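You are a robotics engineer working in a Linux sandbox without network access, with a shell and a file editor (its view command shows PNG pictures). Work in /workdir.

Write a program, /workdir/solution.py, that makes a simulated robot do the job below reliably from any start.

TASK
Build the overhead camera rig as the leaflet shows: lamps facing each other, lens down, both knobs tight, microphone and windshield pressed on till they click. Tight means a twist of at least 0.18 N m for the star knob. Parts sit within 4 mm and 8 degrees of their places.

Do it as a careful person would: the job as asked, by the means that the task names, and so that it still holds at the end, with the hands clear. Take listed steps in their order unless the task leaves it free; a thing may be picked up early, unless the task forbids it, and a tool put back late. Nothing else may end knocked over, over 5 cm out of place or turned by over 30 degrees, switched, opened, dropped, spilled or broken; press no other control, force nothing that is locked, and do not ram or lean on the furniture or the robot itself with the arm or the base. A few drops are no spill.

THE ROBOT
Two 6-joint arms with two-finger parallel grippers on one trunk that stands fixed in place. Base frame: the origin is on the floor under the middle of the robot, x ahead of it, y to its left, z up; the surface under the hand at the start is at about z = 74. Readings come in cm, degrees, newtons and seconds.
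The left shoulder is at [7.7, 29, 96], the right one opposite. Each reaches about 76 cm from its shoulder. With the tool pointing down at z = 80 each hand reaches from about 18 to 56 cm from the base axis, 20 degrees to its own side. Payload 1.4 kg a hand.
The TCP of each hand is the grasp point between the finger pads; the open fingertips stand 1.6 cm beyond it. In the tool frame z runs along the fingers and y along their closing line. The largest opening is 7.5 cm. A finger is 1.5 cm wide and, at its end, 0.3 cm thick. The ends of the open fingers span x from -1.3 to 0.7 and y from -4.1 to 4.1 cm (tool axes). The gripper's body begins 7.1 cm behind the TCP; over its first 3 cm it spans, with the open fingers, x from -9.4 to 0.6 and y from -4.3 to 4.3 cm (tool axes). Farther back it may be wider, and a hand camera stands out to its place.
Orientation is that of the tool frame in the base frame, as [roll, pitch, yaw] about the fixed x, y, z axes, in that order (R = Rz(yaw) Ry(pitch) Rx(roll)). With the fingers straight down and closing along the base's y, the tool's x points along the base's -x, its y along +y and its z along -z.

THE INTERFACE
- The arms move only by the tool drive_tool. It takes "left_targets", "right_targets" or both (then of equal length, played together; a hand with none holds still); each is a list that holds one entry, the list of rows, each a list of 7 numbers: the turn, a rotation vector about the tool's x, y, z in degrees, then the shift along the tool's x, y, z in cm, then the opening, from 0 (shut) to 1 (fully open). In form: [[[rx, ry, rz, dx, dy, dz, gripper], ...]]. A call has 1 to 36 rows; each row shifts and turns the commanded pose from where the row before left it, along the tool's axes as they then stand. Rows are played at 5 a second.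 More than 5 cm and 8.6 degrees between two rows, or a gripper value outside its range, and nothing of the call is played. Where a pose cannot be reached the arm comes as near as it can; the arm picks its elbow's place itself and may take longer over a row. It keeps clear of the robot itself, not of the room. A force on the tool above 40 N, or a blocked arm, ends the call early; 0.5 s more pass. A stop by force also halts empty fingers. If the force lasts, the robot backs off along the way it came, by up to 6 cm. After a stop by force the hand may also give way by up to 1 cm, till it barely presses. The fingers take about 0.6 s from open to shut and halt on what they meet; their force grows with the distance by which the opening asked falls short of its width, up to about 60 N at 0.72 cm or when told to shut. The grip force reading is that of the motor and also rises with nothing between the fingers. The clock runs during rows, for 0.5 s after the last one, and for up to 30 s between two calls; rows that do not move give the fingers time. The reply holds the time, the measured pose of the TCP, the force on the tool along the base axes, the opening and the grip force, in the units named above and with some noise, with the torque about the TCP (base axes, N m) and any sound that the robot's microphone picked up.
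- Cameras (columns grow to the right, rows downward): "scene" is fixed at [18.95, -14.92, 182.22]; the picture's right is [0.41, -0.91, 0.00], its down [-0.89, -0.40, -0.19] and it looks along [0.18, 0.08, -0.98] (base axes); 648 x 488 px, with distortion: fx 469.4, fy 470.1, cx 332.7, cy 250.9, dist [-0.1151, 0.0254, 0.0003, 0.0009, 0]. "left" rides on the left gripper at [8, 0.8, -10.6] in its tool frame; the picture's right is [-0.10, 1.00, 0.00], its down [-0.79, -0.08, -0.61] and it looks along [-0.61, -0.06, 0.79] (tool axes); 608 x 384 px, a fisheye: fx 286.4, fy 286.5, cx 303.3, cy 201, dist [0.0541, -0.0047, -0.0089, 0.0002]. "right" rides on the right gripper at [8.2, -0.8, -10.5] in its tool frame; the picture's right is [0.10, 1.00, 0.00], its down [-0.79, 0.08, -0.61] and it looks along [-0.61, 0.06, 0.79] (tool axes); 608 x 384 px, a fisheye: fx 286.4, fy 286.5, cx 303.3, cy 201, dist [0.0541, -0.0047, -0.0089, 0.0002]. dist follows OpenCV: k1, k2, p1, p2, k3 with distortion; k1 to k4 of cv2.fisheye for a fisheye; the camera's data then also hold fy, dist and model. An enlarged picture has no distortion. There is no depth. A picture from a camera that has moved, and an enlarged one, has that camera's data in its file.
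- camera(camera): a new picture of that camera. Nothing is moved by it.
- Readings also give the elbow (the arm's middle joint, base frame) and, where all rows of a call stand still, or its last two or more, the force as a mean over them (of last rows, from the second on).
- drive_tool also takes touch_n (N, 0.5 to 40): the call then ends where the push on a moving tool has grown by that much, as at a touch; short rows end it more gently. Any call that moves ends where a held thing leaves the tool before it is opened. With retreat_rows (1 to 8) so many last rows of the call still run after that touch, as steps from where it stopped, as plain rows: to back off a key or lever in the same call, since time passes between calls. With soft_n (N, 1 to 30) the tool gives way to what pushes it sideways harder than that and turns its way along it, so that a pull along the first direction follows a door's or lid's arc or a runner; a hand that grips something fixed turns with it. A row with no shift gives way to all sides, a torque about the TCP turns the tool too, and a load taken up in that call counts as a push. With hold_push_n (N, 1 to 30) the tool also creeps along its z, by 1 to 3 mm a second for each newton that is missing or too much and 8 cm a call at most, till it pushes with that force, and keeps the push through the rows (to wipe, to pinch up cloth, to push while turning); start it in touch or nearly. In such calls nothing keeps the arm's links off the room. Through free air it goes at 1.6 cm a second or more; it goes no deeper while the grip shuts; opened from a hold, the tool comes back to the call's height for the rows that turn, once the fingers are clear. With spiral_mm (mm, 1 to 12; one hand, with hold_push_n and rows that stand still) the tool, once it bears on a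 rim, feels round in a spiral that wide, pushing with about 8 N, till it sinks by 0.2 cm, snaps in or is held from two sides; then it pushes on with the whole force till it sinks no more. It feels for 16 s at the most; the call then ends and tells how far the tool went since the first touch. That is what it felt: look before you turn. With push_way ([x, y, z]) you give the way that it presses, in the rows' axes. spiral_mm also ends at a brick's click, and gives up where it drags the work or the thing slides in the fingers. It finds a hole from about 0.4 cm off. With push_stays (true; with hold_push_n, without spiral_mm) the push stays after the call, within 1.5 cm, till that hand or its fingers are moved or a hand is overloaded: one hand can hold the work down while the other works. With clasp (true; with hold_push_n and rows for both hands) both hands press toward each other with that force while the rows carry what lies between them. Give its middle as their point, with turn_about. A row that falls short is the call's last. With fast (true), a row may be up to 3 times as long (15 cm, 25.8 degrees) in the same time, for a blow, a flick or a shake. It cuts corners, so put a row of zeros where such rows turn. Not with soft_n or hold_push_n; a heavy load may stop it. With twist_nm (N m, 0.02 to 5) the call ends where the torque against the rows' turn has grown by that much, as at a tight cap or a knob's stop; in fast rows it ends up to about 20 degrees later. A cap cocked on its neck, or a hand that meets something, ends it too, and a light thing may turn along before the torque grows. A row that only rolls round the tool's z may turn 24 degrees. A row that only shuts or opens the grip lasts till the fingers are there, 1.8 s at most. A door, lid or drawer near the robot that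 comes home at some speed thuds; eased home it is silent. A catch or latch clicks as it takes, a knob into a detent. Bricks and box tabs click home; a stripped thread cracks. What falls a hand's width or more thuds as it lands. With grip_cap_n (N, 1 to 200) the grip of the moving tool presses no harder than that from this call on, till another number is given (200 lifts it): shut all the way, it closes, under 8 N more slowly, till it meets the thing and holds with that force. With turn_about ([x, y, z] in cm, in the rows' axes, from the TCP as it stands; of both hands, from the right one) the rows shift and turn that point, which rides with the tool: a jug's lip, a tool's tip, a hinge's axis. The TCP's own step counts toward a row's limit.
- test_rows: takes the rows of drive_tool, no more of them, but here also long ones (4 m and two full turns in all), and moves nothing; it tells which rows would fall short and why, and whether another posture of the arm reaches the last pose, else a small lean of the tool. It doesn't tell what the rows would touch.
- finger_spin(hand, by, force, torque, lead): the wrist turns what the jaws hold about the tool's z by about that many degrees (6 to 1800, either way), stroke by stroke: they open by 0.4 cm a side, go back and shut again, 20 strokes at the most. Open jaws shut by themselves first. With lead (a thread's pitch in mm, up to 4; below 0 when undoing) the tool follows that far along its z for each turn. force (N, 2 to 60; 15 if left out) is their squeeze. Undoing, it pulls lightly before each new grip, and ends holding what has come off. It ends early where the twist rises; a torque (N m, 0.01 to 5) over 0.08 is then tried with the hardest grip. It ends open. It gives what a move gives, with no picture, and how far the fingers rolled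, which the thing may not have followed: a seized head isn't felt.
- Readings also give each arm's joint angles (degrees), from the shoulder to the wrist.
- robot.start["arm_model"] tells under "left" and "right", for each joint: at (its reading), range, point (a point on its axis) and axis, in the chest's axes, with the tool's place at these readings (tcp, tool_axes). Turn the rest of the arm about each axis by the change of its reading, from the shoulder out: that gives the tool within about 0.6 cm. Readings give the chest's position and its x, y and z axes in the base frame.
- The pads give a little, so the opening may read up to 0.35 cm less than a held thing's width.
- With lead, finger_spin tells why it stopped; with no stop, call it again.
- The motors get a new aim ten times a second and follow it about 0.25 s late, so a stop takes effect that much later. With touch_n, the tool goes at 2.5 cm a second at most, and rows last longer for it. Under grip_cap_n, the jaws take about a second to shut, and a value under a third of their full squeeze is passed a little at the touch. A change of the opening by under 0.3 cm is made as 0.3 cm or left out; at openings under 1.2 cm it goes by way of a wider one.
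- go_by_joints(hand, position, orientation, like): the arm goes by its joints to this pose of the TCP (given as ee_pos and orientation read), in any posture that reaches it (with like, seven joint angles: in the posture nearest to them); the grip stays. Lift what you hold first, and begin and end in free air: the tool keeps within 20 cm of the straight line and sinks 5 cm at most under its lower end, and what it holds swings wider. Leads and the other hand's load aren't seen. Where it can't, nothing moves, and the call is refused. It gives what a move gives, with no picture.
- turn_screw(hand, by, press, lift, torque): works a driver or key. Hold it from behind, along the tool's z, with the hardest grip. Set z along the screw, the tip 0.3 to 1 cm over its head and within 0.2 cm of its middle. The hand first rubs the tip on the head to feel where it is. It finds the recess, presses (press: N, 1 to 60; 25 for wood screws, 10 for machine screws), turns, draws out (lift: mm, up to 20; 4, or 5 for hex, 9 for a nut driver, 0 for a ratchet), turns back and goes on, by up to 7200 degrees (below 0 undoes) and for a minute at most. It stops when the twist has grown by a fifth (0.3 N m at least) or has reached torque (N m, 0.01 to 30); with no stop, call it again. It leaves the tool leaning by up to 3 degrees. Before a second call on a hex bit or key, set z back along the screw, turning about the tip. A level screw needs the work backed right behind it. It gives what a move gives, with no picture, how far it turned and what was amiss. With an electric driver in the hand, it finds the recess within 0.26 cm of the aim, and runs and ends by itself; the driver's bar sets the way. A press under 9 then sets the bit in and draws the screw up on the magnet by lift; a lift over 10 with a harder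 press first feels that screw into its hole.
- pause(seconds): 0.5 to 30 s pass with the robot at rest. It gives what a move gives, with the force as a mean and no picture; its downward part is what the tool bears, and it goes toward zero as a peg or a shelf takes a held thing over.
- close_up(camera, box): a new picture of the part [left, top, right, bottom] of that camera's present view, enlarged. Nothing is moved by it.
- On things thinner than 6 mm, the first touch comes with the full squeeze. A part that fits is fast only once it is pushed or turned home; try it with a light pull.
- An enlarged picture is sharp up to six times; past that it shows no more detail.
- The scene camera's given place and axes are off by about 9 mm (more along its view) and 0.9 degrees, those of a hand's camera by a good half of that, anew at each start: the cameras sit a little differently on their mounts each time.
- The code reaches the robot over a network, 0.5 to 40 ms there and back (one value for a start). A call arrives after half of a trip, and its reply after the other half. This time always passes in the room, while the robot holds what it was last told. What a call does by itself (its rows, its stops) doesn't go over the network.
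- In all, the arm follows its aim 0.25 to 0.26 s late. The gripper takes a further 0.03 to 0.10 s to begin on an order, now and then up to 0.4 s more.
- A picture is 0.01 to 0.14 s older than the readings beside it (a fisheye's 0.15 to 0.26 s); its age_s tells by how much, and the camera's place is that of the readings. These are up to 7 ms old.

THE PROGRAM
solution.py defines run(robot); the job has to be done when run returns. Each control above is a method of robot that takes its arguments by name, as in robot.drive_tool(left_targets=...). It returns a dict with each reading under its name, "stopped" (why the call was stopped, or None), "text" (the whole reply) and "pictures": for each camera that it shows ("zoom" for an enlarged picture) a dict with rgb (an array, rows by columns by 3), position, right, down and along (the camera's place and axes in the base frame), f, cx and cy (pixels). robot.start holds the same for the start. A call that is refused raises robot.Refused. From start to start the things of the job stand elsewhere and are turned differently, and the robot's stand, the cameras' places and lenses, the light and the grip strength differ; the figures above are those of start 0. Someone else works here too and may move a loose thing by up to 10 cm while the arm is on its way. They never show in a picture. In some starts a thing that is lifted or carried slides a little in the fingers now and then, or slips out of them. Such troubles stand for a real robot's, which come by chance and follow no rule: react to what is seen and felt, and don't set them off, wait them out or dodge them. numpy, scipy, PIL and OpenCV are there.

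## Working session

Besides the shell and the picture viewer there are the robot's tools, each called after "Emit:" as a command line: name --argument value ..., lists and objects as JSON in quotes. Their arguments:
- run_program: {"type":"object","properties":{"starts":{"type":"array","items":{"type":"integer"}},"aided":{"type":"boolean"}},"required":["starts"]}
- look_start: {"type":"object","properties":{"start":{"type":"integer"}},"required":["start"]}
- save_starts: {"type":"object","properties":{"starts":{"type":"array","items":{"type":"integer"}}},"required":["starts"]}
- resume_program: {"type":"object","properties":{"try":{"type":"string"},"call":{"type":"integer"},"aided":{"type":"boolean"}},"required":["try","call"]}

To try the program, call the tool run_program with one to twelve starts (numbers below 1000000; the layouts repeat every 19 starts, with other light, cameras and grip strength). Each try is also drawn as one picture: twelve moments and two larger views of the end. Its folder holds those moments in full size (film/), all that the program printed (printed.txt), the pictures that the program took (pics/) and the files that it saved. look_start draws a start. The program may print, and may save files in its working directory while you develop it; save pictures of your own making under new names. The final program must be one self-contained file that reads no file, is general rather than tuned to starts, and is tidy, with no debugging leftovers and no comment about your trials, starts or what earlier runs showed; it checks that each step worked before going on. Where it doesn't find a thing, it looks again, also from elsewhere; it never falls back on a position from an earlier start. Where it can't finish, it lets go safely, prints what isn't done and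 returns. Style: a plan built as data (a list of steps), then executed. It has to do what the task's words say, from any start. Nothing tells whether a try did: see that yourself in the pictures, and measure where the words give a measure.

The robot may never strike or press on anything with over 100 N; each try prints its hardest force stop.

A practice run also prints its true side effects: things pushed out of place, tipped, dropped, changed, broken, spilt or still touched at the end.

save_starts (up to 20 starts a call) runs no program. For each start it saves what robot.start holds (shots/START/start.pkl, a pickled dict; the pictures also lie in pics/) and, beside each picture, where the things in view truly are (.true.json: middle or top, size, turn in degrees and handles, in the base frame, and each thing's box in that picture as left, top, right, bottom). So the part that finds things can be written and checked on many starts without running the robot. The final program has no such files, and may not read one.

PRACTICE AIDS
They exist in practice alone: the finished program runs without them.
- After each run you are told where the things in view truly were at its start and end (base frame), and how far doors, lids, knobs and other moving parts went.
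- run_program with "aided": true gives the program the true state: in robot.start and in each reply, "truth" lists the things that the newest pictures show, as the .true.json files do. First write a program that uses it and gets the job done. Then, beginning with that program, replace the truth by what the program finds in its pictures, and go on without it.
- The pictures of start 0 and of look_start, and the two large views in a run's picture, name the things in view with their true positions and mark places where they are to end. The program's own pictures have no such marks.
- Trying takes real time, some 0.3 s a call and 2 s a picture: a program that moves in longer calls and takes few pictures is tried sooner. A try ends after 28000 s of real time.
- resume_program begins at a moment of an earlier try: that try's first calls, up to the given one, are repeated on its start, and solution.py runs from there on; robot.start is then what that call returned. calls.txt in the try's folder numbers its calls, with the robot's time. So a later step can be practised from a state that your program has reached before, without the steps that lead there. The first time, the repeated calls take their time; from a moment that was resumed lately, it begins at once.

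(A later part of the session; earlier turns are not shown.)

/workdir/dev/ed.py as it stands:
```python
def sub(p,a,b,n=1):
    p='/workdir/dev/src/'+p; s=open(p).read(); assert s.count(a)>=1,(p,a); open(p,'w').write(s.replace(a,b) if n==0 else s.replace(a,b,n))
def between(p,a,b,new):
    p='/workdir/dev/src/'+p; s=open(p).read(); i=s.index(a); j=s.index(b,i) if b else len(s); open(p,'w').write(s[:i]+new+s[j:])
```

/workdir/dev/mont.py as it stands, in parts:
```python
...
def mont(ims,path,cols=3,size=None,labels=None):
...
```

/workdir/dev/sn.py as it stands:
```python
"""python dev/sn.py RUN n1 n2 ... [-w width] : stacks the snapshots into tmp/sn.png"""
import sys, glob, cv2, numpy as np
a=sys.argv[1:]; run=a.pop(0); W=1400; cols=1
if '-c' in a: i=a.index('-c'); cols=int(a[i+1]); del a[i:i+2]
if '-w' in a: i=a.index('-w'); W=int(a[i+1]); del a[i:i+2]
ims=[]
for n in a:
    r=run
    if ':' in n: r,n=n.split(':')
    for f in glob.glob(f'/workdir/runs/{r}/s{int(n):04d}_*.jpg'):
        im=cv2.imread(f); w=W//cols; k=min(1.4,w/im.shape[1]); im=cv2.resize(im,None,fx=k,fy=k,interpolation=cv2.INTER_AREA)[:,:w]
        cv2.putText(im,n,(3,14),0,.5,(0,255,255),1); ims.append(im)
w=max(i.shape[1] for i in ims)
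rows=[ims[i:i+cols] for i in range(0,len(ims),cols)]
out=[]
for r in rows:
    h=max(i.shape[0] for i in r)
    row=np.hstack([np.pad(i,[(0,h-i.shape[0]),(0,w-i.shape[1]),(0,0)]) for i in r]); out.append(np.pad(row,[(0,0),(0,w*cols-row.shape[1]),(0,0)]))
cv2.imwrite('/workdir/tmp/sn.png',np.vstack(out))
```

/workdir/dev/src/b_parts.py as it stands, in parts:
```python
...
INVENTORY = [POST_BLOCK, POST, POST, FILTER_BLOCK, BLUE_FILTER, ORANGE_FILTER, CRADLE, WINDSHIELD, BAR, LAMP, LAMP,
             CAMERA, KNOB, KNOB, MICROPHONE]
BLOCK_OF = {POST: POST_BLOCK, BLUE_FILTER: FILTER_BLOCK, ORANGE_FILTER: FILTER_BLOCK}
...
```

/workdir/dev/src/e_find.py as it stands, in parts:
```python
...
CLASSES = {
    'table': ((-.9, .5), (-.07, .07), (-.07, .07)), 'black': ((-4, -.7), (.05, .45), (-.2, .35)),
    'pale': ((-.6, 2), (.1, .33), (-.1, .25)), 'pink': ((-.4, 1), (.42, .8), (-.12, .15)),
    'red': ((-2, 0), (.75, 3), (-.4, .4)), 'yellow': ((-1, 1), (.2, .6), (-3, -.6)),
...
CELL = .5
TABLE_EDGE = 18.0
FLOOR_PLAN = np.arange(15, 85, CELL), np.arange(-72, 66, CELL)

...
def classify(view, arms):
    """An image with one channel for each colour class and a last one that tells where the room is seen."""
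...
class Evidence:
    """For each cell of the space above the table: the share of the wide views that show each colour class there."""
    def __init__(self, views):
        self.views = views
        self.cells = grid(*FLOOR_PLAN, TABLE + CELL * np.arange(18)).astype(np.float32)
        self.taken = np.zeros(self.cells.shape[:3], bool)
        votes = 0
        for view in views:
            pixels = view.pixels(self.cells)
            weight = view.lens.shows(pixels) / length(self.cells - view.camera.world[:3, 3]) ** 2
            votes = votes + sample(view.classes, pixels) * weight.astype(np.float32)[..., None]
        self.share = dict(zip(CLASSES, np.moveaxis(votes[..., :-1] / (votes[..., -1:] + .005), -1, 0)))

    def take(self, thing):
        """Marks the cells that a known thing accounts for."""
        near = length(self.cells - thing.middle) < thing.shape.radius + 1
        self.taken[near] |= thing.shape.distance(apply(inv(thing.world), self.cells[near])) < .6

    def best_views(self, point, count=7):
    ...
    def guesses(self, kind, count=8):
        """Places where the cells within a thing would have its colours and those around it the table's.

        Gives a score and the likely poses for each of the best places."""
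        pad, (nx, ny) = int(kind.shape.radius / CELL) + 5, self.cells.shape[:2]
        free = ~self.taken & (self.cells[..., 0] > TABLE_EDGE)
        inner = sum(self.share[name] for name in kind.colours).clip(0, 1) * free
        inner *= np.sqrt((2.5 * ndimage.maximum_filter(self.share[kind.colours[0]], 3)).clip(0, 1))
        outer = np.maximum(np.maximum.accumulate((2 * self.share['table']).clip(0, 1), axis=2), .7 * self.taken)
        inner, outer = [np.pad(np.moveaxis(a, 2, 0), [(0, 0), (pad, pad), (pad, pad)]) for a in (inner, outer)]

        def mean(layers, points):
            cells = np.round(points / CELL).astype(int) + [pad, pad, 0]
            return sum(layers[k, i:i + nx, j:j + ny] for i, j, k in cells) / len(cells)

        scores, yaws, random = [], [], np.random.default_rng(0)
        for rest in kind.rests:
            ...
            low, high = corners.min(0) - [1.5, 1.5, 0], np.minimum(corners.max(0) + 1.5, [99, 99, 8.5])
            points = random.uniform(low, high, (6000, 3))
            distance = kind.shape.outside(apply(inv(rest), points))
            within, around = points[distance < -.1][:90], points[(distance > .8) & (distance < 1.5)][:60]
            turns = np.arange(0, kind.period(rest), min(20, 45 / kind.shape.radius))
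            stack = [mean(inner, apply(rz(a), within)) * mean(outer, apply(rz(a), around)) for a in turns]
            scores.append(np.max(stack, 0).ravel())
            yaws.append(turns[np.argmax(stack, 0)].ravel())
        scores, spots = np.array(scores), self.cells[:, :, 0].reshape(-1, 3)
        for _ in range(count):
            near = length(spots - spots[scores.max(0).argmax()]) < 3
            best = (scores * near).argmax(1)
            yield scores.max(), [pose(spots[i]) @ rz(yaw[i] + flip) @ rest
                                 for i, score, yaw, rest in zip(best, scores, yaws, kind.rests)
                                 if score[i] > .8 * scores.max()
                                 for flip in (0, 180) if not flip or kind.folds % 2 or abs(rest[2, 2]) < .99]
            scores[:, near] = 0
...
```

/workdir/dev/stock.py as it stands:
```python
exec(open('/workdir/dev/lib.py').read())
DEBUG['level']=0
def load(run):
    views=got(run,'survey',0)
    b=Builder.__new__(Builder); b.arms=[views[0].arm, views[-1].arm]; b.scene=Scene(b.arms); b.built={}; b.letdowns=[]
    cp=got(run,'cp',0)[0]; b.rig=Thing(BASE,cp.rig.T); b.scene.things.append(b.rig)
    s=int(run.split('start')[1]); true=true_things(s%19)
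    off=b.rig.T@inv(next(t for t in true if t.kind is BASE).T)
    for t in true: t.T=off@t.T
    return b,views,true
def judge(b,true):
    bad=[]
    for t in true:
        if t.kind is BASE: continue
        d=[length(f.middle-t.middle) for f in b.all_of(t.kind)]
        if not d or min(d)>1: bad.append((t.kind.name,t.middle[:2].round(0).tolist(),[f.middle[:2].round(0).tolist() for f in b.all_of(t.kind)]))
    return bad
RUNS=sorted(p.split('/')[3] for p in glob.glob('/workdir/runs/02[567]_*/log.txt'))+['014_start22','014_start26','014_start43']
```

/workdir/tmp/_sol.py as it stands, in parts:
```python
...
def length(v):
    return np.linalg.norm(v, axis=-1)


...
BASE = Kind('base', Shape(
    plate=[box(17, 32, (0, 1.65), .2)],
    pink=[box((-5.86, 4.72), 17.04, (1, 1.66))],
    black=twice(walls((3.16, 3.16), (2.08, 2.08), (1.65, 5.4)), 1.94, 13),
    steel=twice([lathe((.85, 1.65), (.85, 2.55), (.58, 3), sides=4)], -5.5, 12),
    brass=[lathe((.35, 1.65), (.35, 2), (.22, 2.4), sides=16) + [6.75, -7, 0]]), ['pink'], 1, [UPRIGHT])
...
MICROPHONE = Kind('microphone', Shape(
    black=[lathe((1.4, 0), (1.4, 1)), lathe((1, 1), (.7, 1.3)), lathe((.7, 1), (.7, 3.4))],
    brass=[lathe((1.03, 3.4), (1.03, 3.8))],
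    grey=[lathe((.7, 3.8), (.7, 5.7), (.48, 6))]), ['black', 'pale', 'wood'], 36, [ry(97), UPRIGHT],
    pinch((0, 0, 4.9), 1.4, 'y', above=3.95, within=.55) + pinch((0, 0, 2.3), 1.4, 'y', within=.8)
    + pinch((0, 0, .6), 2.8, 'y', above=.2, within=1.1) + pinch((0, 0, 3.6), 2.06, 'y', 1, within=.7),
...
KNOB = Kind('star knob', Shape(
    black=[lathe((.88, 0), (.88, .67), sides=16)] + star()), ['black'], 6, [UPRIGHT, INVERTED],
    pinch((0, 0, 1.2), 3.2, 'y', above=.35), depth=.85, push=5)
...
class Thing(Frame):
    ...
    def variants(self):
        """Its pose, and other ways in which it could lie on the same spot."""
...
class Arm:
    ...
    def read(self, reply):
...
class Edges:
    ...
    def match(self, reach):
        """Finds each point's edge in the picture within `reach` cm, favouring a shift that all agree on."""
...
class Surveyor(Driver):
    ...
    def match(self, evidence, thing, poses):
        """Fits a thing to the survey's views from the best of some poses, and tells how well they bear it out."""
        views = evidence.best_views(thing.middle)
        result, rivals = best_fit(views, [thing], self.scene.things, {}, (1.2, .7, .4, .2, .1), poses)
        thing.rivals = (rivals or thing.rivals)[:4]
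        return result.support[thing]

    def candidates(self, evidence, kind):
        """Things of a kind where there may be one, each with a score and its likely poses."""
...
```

```bash
cd /workdir && export OMP_NUM_THREADS=1 && cat > tmp/e1.py <<'EOF'
exec(open('dev/ed.py').read())
sub('e_find.py',"'table': ((-.9, .5), (-.07, .07), (-.07, .07)), 'black': ((-4, -.7), (.05, .45), (-.2, .35)),","'table': ((-.75, .5), (-.055, .055), (-.055, .055)), 'black': ((-4, -.58), (-.1, .45), (-.2, .35)),")
sub('e_find.py',"'pale': ((-.6, 2), (.1, .33), (-.1, .25))","'pale': ((-.6, 2), (.06, .33), (-.1, .25))")
sub('e_find.py','TABLE_EDGE = 18.0\n','')
sub('e_find.py',"""-1, 0)))

    def take(""","""-1, 0)))
        bare = np.argwhere(ndimage.binary_opening(self.share['table'][..., 0] > .5, np.ones((7, 7))))
        outline = cv2.convexHull(bare[:, ::-1].astype(np.int32))
        top = cv2.fillConvexPoly(np.zeros(self.taken.shape[:2], np.uint8), outline, 1)
        self.top = ndimage.binary_erosion(top, iterations=2)[..., None]

    def take(""")
sub('e_find.py',"""        free = ~self.taken & (self.cells[..., 0] > TABLE_EDGE)
""","""        free = ~self.taken & self.top
""")
sub('e_find.py',".7 * self.taken)",".7 * ~free)")
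sub('e_find.py',"scores, spots = np.array(scores), ","scores, spots = np.array(scores) * self.top.ravel(), ")
EOF
python tmp/e1.py && cat >> dev/stock.py <<'EOF'
def reclass(views):
    for v in views:
        seen=v.classes[...,-1]>0
        globals()['hidden']=lambda view,arms: ~seen
        v.classes=classify(v,[])
EOF
cat > tmp/t3.py <<'EOF'
exec(open('/workdir/dev/stock.py').read())
tops=[]
for run in RUNS[int(sys.argv[1])::2]:
    b,views,true=load(run); reclass(views); ev=Evidence(views)
    small=[t for t in true if t.kind in (KNOB,MICROPHONE)]
    for t in true:
        if t not in small: ev.take(t); b.scene.things.append(t) if t.kind is not BASE else 0
    out=[]
    for kind in (KNOB,MICROPHONE):
        res={}
        for score,thing,poses in list(b.candidates(ev,kind))[:5]:
            sup=b.match(ev,thing,poses)
            if .25<sup<.66: sup=b.match(ev,thing,thing.variants())
            d=[length(t.middle-thing.middle) for t in small]; k=(small[np.argmin(d)].kind.name[0]+str(np.argmin(d))) if min(d)<3.5 else 'x'
            res[k]=max(res.get(k,(0,)),(score*sup,score,sup))
        out.append(kind.name[0]+': '+' '.join(f'{k} {v[1]:.2f}*{v[2]:.2f}={v[0]:.2f}' for k,v in sorted(res.items())))
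    print(run[4:],' | '.join(out),flush=True)
    tops.append((np.dstack([ev.top[...,0]*.3+ev.share['table'][...,0]*.7]*3)*255).astype(np.uint8))
mont(tops,f'/workdir/tmp/tops{sys.argv[1]}.png',cols=4)
EOF
(python tmp/t3.py 0 > tmp/d1.txt 2>&1 & python tmp/t3.py 1 > tmp/d2.txt 2>&1; wait; cat tmp/d1.txt tmp/d2.txt)
```

```text
start101 s: m2 0.93*0.42=0.39 s0 0.94*0.70=0.66 s1 0.94*0.73=0.69 x 0.55*0.55=0.30 | m: m2 0.92*0.78=0.72 s1 0.75*0.28=0.21 x 0.76*0.47=0.36
start104 s: m2 0.77*0.47=0.36 s0 0.94*0.67=0.63 s1 0.91*0.54=0.49 x 0.62*0.45=0.28 | m: m2 0.90*0.66=0.60 s0 0.66*0.34=0.22 s1 0.70*0.32=0.22 x 0.68*0.22=0.15
start95 s: m2 0.74*0.51=0.38 s0 0.92*0.77=0.71 s1 0.94*0.69=0.64 x 0.60*0.23=0.14 | m: m2 0.85*0.73=0.62 x 0.75*0.35=0.27
start97 s: m2 0.92*0.52=0.48 s0 0.92*0.69=0.64 s1 0.95*0.70=0.67 x 0.70*0.40=0.28 | m: m2 0.89*0.68=0.60 s1 0.74*0.29=0.21 x 0.71*0.48=0.34
start11 s: m2 0.85*0.54=0.46 s0 0.94*0.68=0.64 s1 0.93*0.59=0.55 x 0.37*0.15=0.06 | m: m2 0.91*0.61=0.55 s0 0.70*0.28=0.20 s1 0.65*0.37=0.24 x 0.60*0.32=0.19
start15 s: m2 0.88*0.56=0.49 s0 0.92*0.70=0.64 s1 0.68*0.67=0.46 x 0.53*0.50=0.26 | m: m2 0.91*0.72=0.66 s0 0.75*0.32=0.24 x 0.64*0.17=0.11
start12 s: m2 0.90*0.46=0.41 s0 0.77*0.63=0.48 s1 0.95*0.67=0.64 x 0.65*0.57=0.37 | m: m2 0.97*0.78=0.76 s1 0.69*0.28=0.19 x 0.70*0.50=0.35
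start16 s: m2 0.90*0.49=0.44 s0 0.95*0.67=0.64 s1 0.91*0.77=0.70 x 0.66*0.36=0.24 | m: m2 0.91*0.66=0.60 s1 0.67*0.27=0.18 x 0.70*0.17=0.12
start52 s: m2 0.87*0.58=0.50 s0 0.91*0.67=0.61 s1 0.90*0.63=0.57 x 0.65*0.63=0.41 | m: m2 0.93*0.67=0.62 s0 0.68*0.19=0.13 x 0.65*0.44=0.29
start55 s: m2 0.90*0.51=0.46 s0 0.94*0.66=0.62 s1 0.92*0.67=0.62 x 0.59*0.65=0.39 | m: m2 0.92*0.83=0.77 s0 0.69*0.31=0.21 s1 0.65*0.35=0.23 x 0.73*0.46=0.33
start22 s: m2 0.87*0.48=0.42 s0 0.91*0.74=0.67 s1 0.88*0.70=0.62 x 0.58*0.60=0.35 | m: m2 0.92*0.61=0.55 s0 0.77*0.32=0.25 s1 0.73*0.24=0.17
start43 s: m2 0.89*0.43=0.38 s0 0.84*0.58=0.49 s1 0.96*0.69=0.67 x 0.44*0.43=0.19 | m: m2 0.86*0.68=0.58 s0 0.71*0.39=0.28 x 0.67*0.20=0.13
start103 s: m2 0.90*0.55=0.49 s0 0.94*0.68=0.63 s1 0.95*0.71=0.67 x 0.50*0.26=0.13 | m: m2 0.89*0.66=0.59 s0 0.69*0.38=0.26 s1 0.70*0.28=0.20 x 0.73*0.26=0.19
start105 s: m2 0.87*0.48=0.42 s0 0.95*0.70=0.66 s1 0.93*0.72=0.67 x 0.48*0.23=0.11 | m: m2 0.90*0.49=0.44 s0 0.68*0.29=0.20 s1 0.67*0.31=0.21
start96 s: m2 0.83*0.53=0.44 s0 0.94*0.67=0.63 s1 0.93*0.75=0.70 x 0.48*0.28=0.14 | m: m2 0.95*0.68=0.64 s0 0.73*0.28=0.20 s1 0.67*0.30=0.20 x 0.66*0.25=0.16
start99 s: m2 0.83*0.61=0.51 s0 0.94*0.65=0.61 s1 0.83*0.68=0.56 x 0.65*0.44=0.29 | m: m2 0.90*0.84=0.76 s0 0.80*0.33=0.26 x 0.75*0.34=0.26
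start13 s: m2 0.88*0.49=0.43 s0 0.93*0.66=0.62 s1 0.90*0.67=0.60 x 0.54*0.53=0.29 | m: m2 0.94*0.72=0.68 x 0.67*0.40=0.26
start18 s: m2 0.91*0.43=0.40 s0 0.94*0.68=0.64 s1 0.93*0.69=0.64 x 0.49*0.47=0.23 | m: m2 0.94*0.82=0.77 s0 0.73*0.34=0.25 s1 0.69*0.30=0.21
start14 s: m2 0.87*0.55=0.48 s0 0.95*0.67=0.64 s1 0.89*0.65=0.58 x 0.64*0.55=0.35 | m: m2 0.95*0.66=0.63 s0 0.71*0.21=0.15 x 0.76*0.15=0.11
start17 s: m2 0.90*0.50=0.45 s0 0.93*0.69=0.64 s1 0.94*0.68=0.64 x 0.55*0.43=0.24 | m: m2 0.93*0.78=0.73 s0 0.68*0.30=0.20 s1 0.66*0.36=0.24 x 0.72*0.40=0.29
start54 s: m2 0.90*0.50=0.45 s0 0.94*0.69=0.65 s1 0.93*0.72=0.67 x 0.66*0.22=0.15 | m: m2 0.91*0.66=0.60 x 0.73*0.15=0.11
start56 s: m2 0.93*0.41=0.38 s0 0.94*0.67=0.63 s1 0.94*0.72=0.68 x 0.45*0.23=0.10 | m: m2 0.95*0.68=0.64 s0 0.73*0.34=0.24 s1 0.70*0.31=0.22
start26 s: m2 0.87*0.51=0.44 s0 0.94*0.67=0.63 s1 0.90*0.69=0.62 x 0.50*0.61=0.30 | m: m2 0.95*0.69=0.66 x 0.74*0.47=0.35
```

View /workdir/tmp/tops0.png

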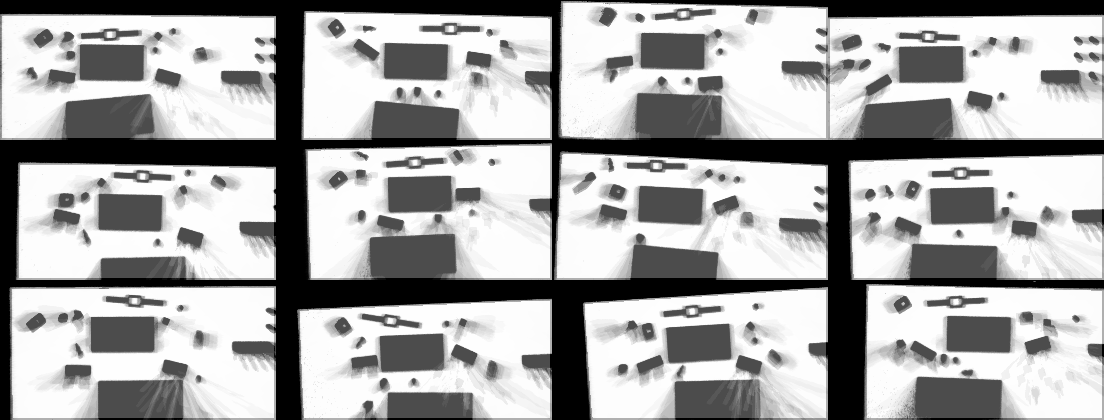

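```bash
cd /workdir && export OMP_NUM_THREADS=1 && python - <<'EOF'
exec(open('dev/ed.py').read())
sub('b_parts.py',"CAMERA, KNOB, KNOB, MICROPHONE]","CAMERA, MICROPHONE, KNOB, KNOB]")
EOF
W=200 dev/lg 026_start18 "lookout" | sed -n '/== right knob/,/swing/p' | grep "     at " | awk 'NR%2==1' | cut -c1-90; python dev/sn.py 026_start18 761 1123 -w 1500
```

```text
[765 764s]      at [ 0.29 -0.08  1.01 -0.03 -0.85  0.21] [1.  0.3 3.7]
[772 773s]      at [ 0.09 -0.04  1.02  0.21 -0.37 -0.1 ] [0.8 0.5 2.6]
[778 780s]      at [ 0.26 -0.15  1.01 -0.09 -0.66  0.42] [-1.8  0.2  1.5]
[782 784s]      at [ 0.33 -0.01  0.96 -0.57 -0.96 -0.39] [-0.4  0.6  3.5]
[791 791s]      at [ 0.16 -0.12  0.93 -0.31 -0.9   0.08] [-2.8  0.2  1.2]
[797 798s]      at [ 0.32 -0.17  0.92 -0.1  -0.82 -0.32] [0.5 0.1 5.4]
[803 805s]      at [ 0.06  0.19  0.96 -0.07 -0.61  0.38] [ 0.7 -0.9  3.5]
[808 811s]      at [ 0.27 -0.06  0.96  0.12 -0.77 -0.11] [ 0.6 -0.4  2.1]
[825 823s]      at [ 0.17 -0.02  0.95  0.04 -0.71  0.17] [-1.7  1.2  2. ]
[831 830s]      at [ 0.04 -0.    0.98 -0.32 -0.52 -0.08] [1.  0.8 3.2]
[838 838s]      at [ 0.39 -0.04  1.    0.1  -0.6   0.03] [ 0.1 -1.5  3.1]
[843 844s]      at [ 0.25  0.08  0.98  0.03 -0.66  0.06] [1.2 0.4 2.5]
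[864 856s]      at [ 0.11 -0.07  0.98  0.24 -1.04 -0.29] [0.6 0.  1.9]
[871 864s]      at [ 0.47 -0.04  1.04 -0.   -0.68 -0.06] [0.4 0.2 3.4]
[876 871s]      at [ 0.14  0.17  1.08  0.03 -0.5   0.35] [ 1.3 -0.2  1.7]
[883 879s]      at [ 0.23 -0.37  1.03 -0.09 -0.76 -0.05] [0.3 0.7 3. ]
[900 890s]      at [ 0.23  0.19  0.99  0.19 -0.26 -0.04] [0.3 0.2 2. ]
[904 895s]      at [ 0.05 -0.03  0.98 -0.05 -0.83  0.36] [1.5 0.6 3.3]
[909 901s]      at [ 0.53 -0.16  1.   -0.28 -0.68  0.05] [ 0.1 -0.1  4. ]
[915 908s]      at [ 0.18  0.16  1.01 -0.41 -0.51  0.01] [ 1.1 -0.3  3.7]
[931 919s]      at [ 0.01 -0.17  1.04 -0.08 -0.4   0.28] [ 0.  -1.3  2.8]
[938 928s]      at [ 0.39  0.07  1.01 -0.04 -0.68  0.15] [ 2.  -0.1  3.7]
[942 932s]      at [-0.24  0.05  1.02 -0.15 -0.15 -0.29] [-1.2  0.   1.9]
[949 941s]      at [ 0.24 -0.41  1.02 -0.39 -0.76 -0.1 ] [1.3 0.3 3.3]
[977 963s]      at [ 0.24 -0.03  0.76 -0.16 -0.71  0.08] [ 0.4 -0.3  3.4]
[983 971s]      at [-0.14 -0.12  0.78 -0.1  -0.21 -0.05] [0.5 1.  2. ]
[989 978s]      at [ 0.1  -0.15  0.76 -0.19 -0.32 -0.13] [ 0.9 -0.5  3.8]
[996 986s]      at [ 0.11  0.11  0.76 -0.21 -0.41  0.23] [-1.  -0.2  2.6]
[1006 994s]      at [ 0.03  0.    0.75  0.08 -0.05 -0.14] [0.9 0.3 3.3]
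[1010 999s]      at [-0.08 -0.06  0.73 -0.2   0.27  0.06] [-1.   0.8  2.1]
[1014 1004s]      at [-0.25  0.2   0.75  0.22  0.31 -0.31] [ 0.1 -0.2  0.5]
[1021 1012s]      at [ 0.05 -0.17  0.72 -0.03 -0.64 -0.02] [ 2.  -0.4  3.9]
[1044 1027s]      at [ 0.18 -0.03  0.8   0.   -0.24 -0.38] [1.  0.6 4.4]
[1051 1035s]      at [ 0.03 -0.01  0.81 -0.09 -0.46  0.  ] [0.9 1.  2.6]
[1057 1042s]      at [ 0.23 -0.14  0.81 -0.12 -0.26 -0.12] [0.2 0.  3.1]
[1063 1050s]      at [ 0.11  0.05  0.79 -0.27 -0.32 -0.18] [0.2 0.  2.2]
[1073 1057s]      at [ 0.06 -0.18  0.79 -0.31 -0.19  0.06] [ 0.9 -0.6  2.5]
[1080 1066s]      at [ 0.28  0.08  0.72 -0.21 -0.51  0.41] [ 0.4 -0.3  1.8]
[1084 1071s]      at [-0.22  0.08  0.78  0.01  0.26 -0.3 ] [-1.9  0.8  1.1]
[1091 1080s]      at [ 0.15 -0.16  0.71 -0.06 -0.53 -0.03] [-0.5  0.6  4.3]
[1106 1089s]      at [ 0.22  0.17  0.75 -0.17 -0.5   0.31] [1.4 0.3 2.2]
[1113 1098s]      at [-0.06 -0.1   0.72 -0.26 -0.24 -0.24] [ 1.1 -0.4  3.6]
[1119 1105s]      at [ 0.06 -0.1   0.54 -0.02  0.48 -0.07] [ 0.2 -0.9  3.5]
```

View /workdir/tmp/sn.png

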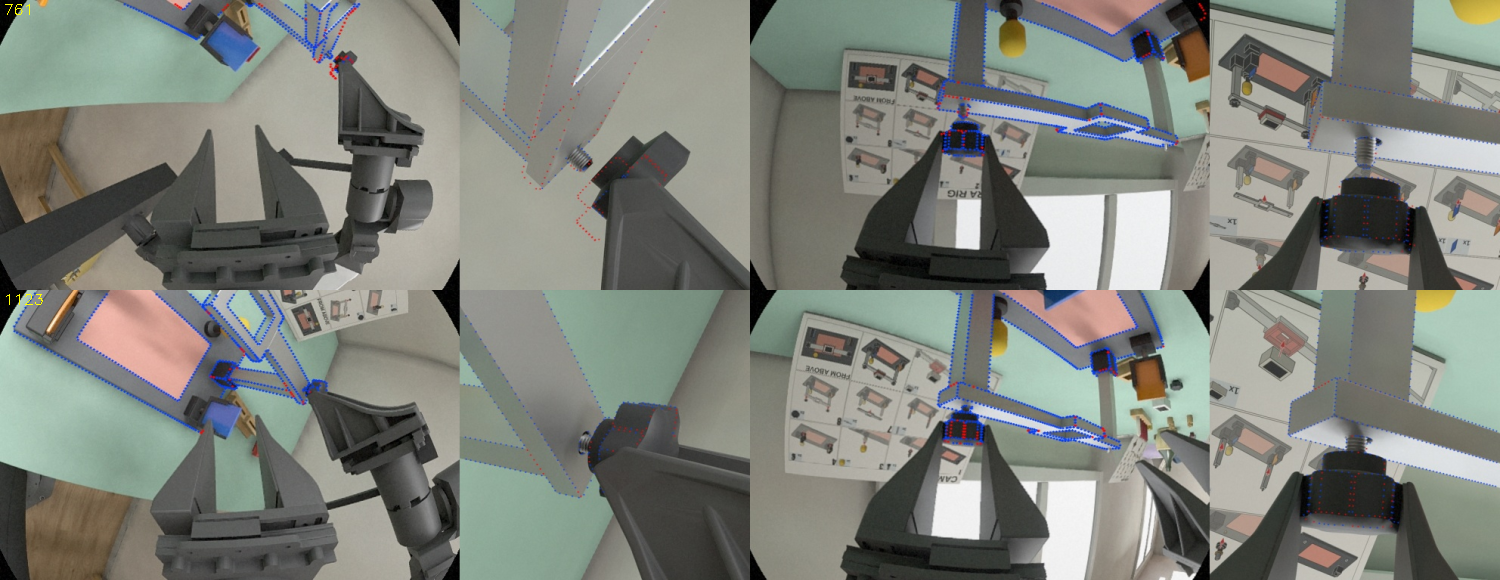

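```bash
cd /workdir && python dev/sn.py 026_start11 372 381 427 -w 1400; tail -12 runs/026_start11/calls.txt | cut -c1-200; ls runs/026_start11/film | tail -4
```

```text
423 459.0 s drive_tool
424 459.0 s camera
425 459.1 s close_up
426 459.1 s camera
427 459.1 s close_up
428 461.6 s drive_tool
429 462.7 s drive_tool
430 464.2 s drive_tool
431 467.5 s drive_tool
432 468.5 s drive_tool
433 470.2 s drive_tool
434 472.5 s drive_tool
08_260s.png
09_324s.png
10_385s.png
11_473s.png
```

View /workdir/tmp/sn.png

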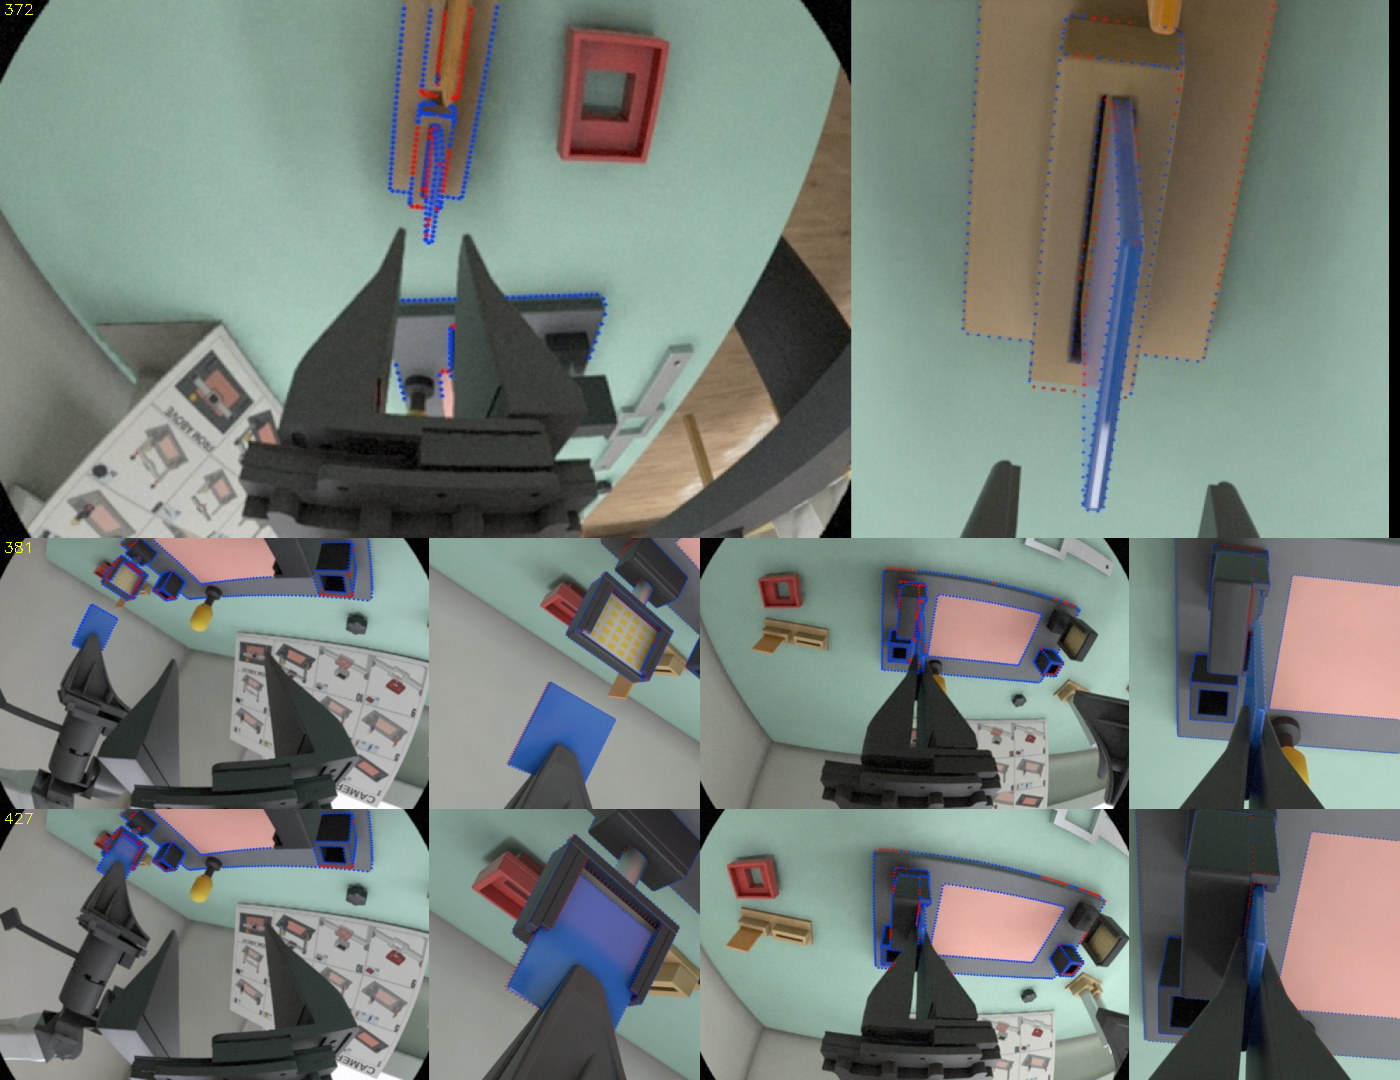

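```bash
cd /workdir && sed -n '/== blue filter/,$p' runs/026_start11/log.txt | grep -E "^\[(37[0-9]|42[7-9]|43[0-9]) " | grep -v -E "MISHAP|best pose|checkpoint" | cut -c1-220; for s in 11 13 18; do grep -E "measure" runs/026_start$s/log.txt | awk '{print}' | grep -B0 -E "moved \[ ?-?0\.[5-9]|moved \[ ?-?[0-9.]+ +-?0\.[5-9]|moved \[ ?-?[0-9.]+ +-?[0-9.]+ +-?0\.[5-9]" | grep -v "lamp \[0.[0-3]" | cut -c1-130 | head -8; echo; done
```

```text
[371 412s]    locate right 0.88 [-0.09 -0.07 -0.27 -0.08 -0.11 -0.81]
[372 412s]    measure blue filter [0.69 0.68 0.73] moved [ 0.05  0.05 -0.01 -0.34 -0.74  0.03] right [-0.03 -0.01  0.1  -0.06 -0.19 -0.08]
[373 414s]       settle [ 0.18 -1.    0.91] 0.27 [ 0.5 -0.4  0.7]
[374 416s]    shut 0.24 for 0.3
[376 421s]    lookout left 597 1.14 1.0 29.87
[378 424s]    locate left 0.91 [-0.02  0.11  0.   -0.11 -0.26  0.26]
[427 459s]    measure blue filter [0.67 0.79 0.93] moved [ 0.    0.    0.    0.05 -0.01 -0.09] left [ 0.   -0.    0.   -0.01 -0.   -0.  ] right [ 0.02 -0.02 -0.01  0.03  0.01 -0.04]
[427 459s]    sunk [-0.   -0.03  0.63 -0.   -0.02 -0.18] 0
[427 459s]      at [-0.   -0.03  0.63 -0.   -0.02 -0.18] [-1.8  1.2  0.1]
[381 424s]    measure blue filter [0.82 0.83 0.97] moved [-0.2   0.02  0.94 -0.06  0.27  0.34] left [-0.01  0.13 -0.02  0.4   0.1 


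[603 615s]    measure post [0.91 0.93] moved [-0.01 -0.    0.6  -0.56 -0.08 -0.18] left [-0.17  0.05 -0.05  0.19 -0.09  0.04] righ
--
[958 952s]    measure star knob [0.67 0.74 0.91 0.9 ] moved [ 0.67 -0.01 -0.21  1.    1.64  0.  ] left [-0.03  0.07  0.13  0.34 -0
--
[1220 1352s]    measure star knob [0.71 0.28] moved [ 0.35  0.78  0.02 -0.05 -0.01  0.46] left [ 0.25  0.3   0.75 -0.5   0.16 -0.2
[1224 1356s]    measure star knob [0.78 0.23] moved [-0.7  -0.28  0.02 -0.05  0.01 -0.71] left [ 0.03  0.01  0.74 -0.03  0.06  0. 
```

View /workdir/runs/026_start11/film/11_473s.png

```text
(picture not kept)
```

```bash
cd /workdir && for r in 026_start18 014_start22 014_start26; do sed -n '/== blue filter/,/== right post/p' runs/$r/log.txt | grep -E "sink|sunk|==" | cut -c1-60 | awk '{printf "%s | ", $0} END {print ""}' | sed -E 's/\[[0-9]+ [0-9]+s\] +//g; s/ +/ /g' | cut -c1-1800; done
```

```text
== blue filter | sink 1.0 [ 0.1 -0.09 2.47 -0.04 0.07 -0.4 | sink 1.0 [ 0.13 -0.07 2.01 -0.03 0.02 -0.4 | sink 1.0 [ 0.1 -0.06 1.56 -0.12 -0.32 0.1 | sink 1.0 [ 0.11 -0.06 1.26 -0.12 -0.43 0.1 | sink 1.0 [ 0.1 -0. 1.15 -0.03 -0.44 0.0 | sink 3.4 [ 0.09 -0.04 0.86 -0.03 -0.08 0.0 | sink 3.4 [ 0.11 -0.02 0.73 -0.03 -0.19 0.0 | sink 6.76 [ 0.09 -0.01 -0. -0.02 0.05 0. | sunk [ 0.03 -0.04 -0.05 -0.31 -0.07 -0.16] 0 | == orange filter | sink 1.0 [-0.01 -0.19 3.55 -0.29 -0.43 0.2 | sink 3.4 [-0.05 -0.23 3.52 -0.23 -0.22 0.1 | sink 6.76 [-0.11 -0.09 3.49 -0.09 -0.26 -0. | sink 9 [-0.04 -0.09 3.52 -0.04 -0.39 -0.12] | sunk [-0.01 -0.27 3.69 -0.31 -0.41 -0.13] 0 | sink 1.0 [ 0.06 -0.17 3.51 -0.13 -0.68 -0.1 | sink 3.4 [-0.02 -0.2 3.49 -0.13 -0.22 -0.0 | sink 6.76 [-0.1 -0.08 3.45 0.06 -0.07 -0. | sink 11.46 [ 0.01 0.01 3.41 0.35 -0.28 -0 | sink 11.7 [ 0.09 -0.01 3.27 0.31 -0.47 -0. | sunk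 [-0.02 -0.08 3.26 0.22 4.51 0.16] 0 | sink 1.0 [ 0.15 0.06 2.65 0.24 -0.18 0.1 | sink 1.0 [ 0.13 0.1 2.26 0.31 -0.37 0.2 | sink 1.0 [ 0.13 0.07 1.64 0.39 -0.47 0.1 | sink 1.0 [ 0.13 0.09 1.28 0.49 -0.58 0.2 | sink 1.0 [ 0.13 0.08 1.08 0.46 -0.69 0.1 | sink 1.0 [ 0.13 0.09 0.96 0.56 -0.68 0.1 | sink 3.4 [-0.1 0.01 0.46 0.41 0.06 -0.0 | sink 3.4 [-0.09 0.04 0.07 0.4 0.07 -0.0 | sunk [ 0.07 -0.05 -0.02 -0.06 -0.88 -0.37] 0 | == right post | 
== blue filter | sink 0.0 [-0.09 0.05 3.32 -0.01 0.03 -0.1 | sink 0.0 [-0.03 -0. 3.31 0. -0.03 0.1 | sink 2.0 [-0.02 -0.04 3.2 -0.08 -0.24 0.1 | sink 0.0 [-0.01 0.06 2.9 0.39 -0.39 -0.0 | sink 0.0 [ 0.02 0.03 2.74 0.4 -0.41 -0.1 | sink 2.0 [-0.01 0.04 2.74 0.28 -0.26 0.0 | sink 5.0 [ 0.01 0.05 2.33 0.12 -0.11 -0.0 | sink 5.0 [ 0.02 0.01 1.83 -0.01 -0.01 0.0 | sink 5.0 [0.02 0.06 1.43 0.01 0.06 0.05] [-0 | sink 5.0 [ 0.05 0.02 1.02 0. -0.03 0.0 | sink 5.0 [ 0.04 -0. 0.59 -0. -0.13 0.0 | sink 5.0 [ 0.04 0.05 0.2 0. -0.04 0.1 | sink 5.0 [ 0.07 -0.01 0.15 0.03 -0.09 0.0 | sink 9 [ 0.08 0.07 0.22 0.17 -0.37 0.05] | sunk [ 0.04 -0.13 0.01 -1.04 -0.56 -0.42] 0 | == orange filter | sink 0.0 [ 0. 0.03 3.2 -0.12 -0.39 -0.0 | sink 0.0 [ 0.07 -0.01 3.11 -0.02 -0.43 -0.0 | sink 0.0 [ 0.23 -0.01 2.79 0.17 -1.09 -0.0 | sink 0.0 [ 0.28 -0.04 2.51 0.09 -1.09 -0.1 | sink 0.0 [ 0.28 -0. 2.5 0.2 -1.09 -0.0 | sink 2.0 [ 0.1 -0.03 2.22 0.04 -0.51 0.1 | sink 2.0 [ 0.08 -0.02 2.2 0.02 -0.5 0.0 | sink 5.0 [-0.03 -0.15 1.3 -0.36 -0.05 0.0 | sink 5.0 [ 0.04 -0.13 0.5 -0.18 -0.24 -0.0 | sink 5.0 [ 0.13 0.01 0.59 -0.07 -0.43 0.1 | sink 9 [ 0.16 0.02 0.66 0.02 -0.56 0.39] | sunk [ 0.01 -0. 0.39 -0.17 -0.05 0.44] 0 | == right post | 
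== blue filter | == orange filter | sink 0.0 [ 0.06 0.01 4.17 0.03 -0.26 -0.2 | sink 0.0 [-0.05 -0.08 3.34 -0.2 -0.05 0.0 | sink 0.0 [-0.03 -0.01 3.35 -0.08 -0.16 0.0 | sink 2.0 [ 0. -0.05 3.25 -0.05 -0.09 -0.0 | sink 0.0 [-0. -0. 2.7 0.25 -0.25 -0.4 | sink 0.0 [-0. -0.04 2.43 0.25 -0.25 -0.1 | sink 0.0 [-0.01 0.04 2.4 0.26 -0.26 -0.1 | sink 2.0 [-0.04 0.01 2.32 0.17 -0.28 0.0 | sink 5.0 [ 0.05 -0.08 1.84 -0.05 -0.19 -0.0 | sink 5.0 [ 0.04 -0.05 1.3 -0.04 -0.08 -0.0 | sink 5.0 [ 0.03 -0.07 0.66 -0.05 -0.07 -0.0 | sink 5.0 [ 0.01 -0.03 0.06 0.05 -0.16 0.0 | sunk [ 0. -0.01 0.04 -0.2 -0.3 -0.01] 0 | == right post | 
```

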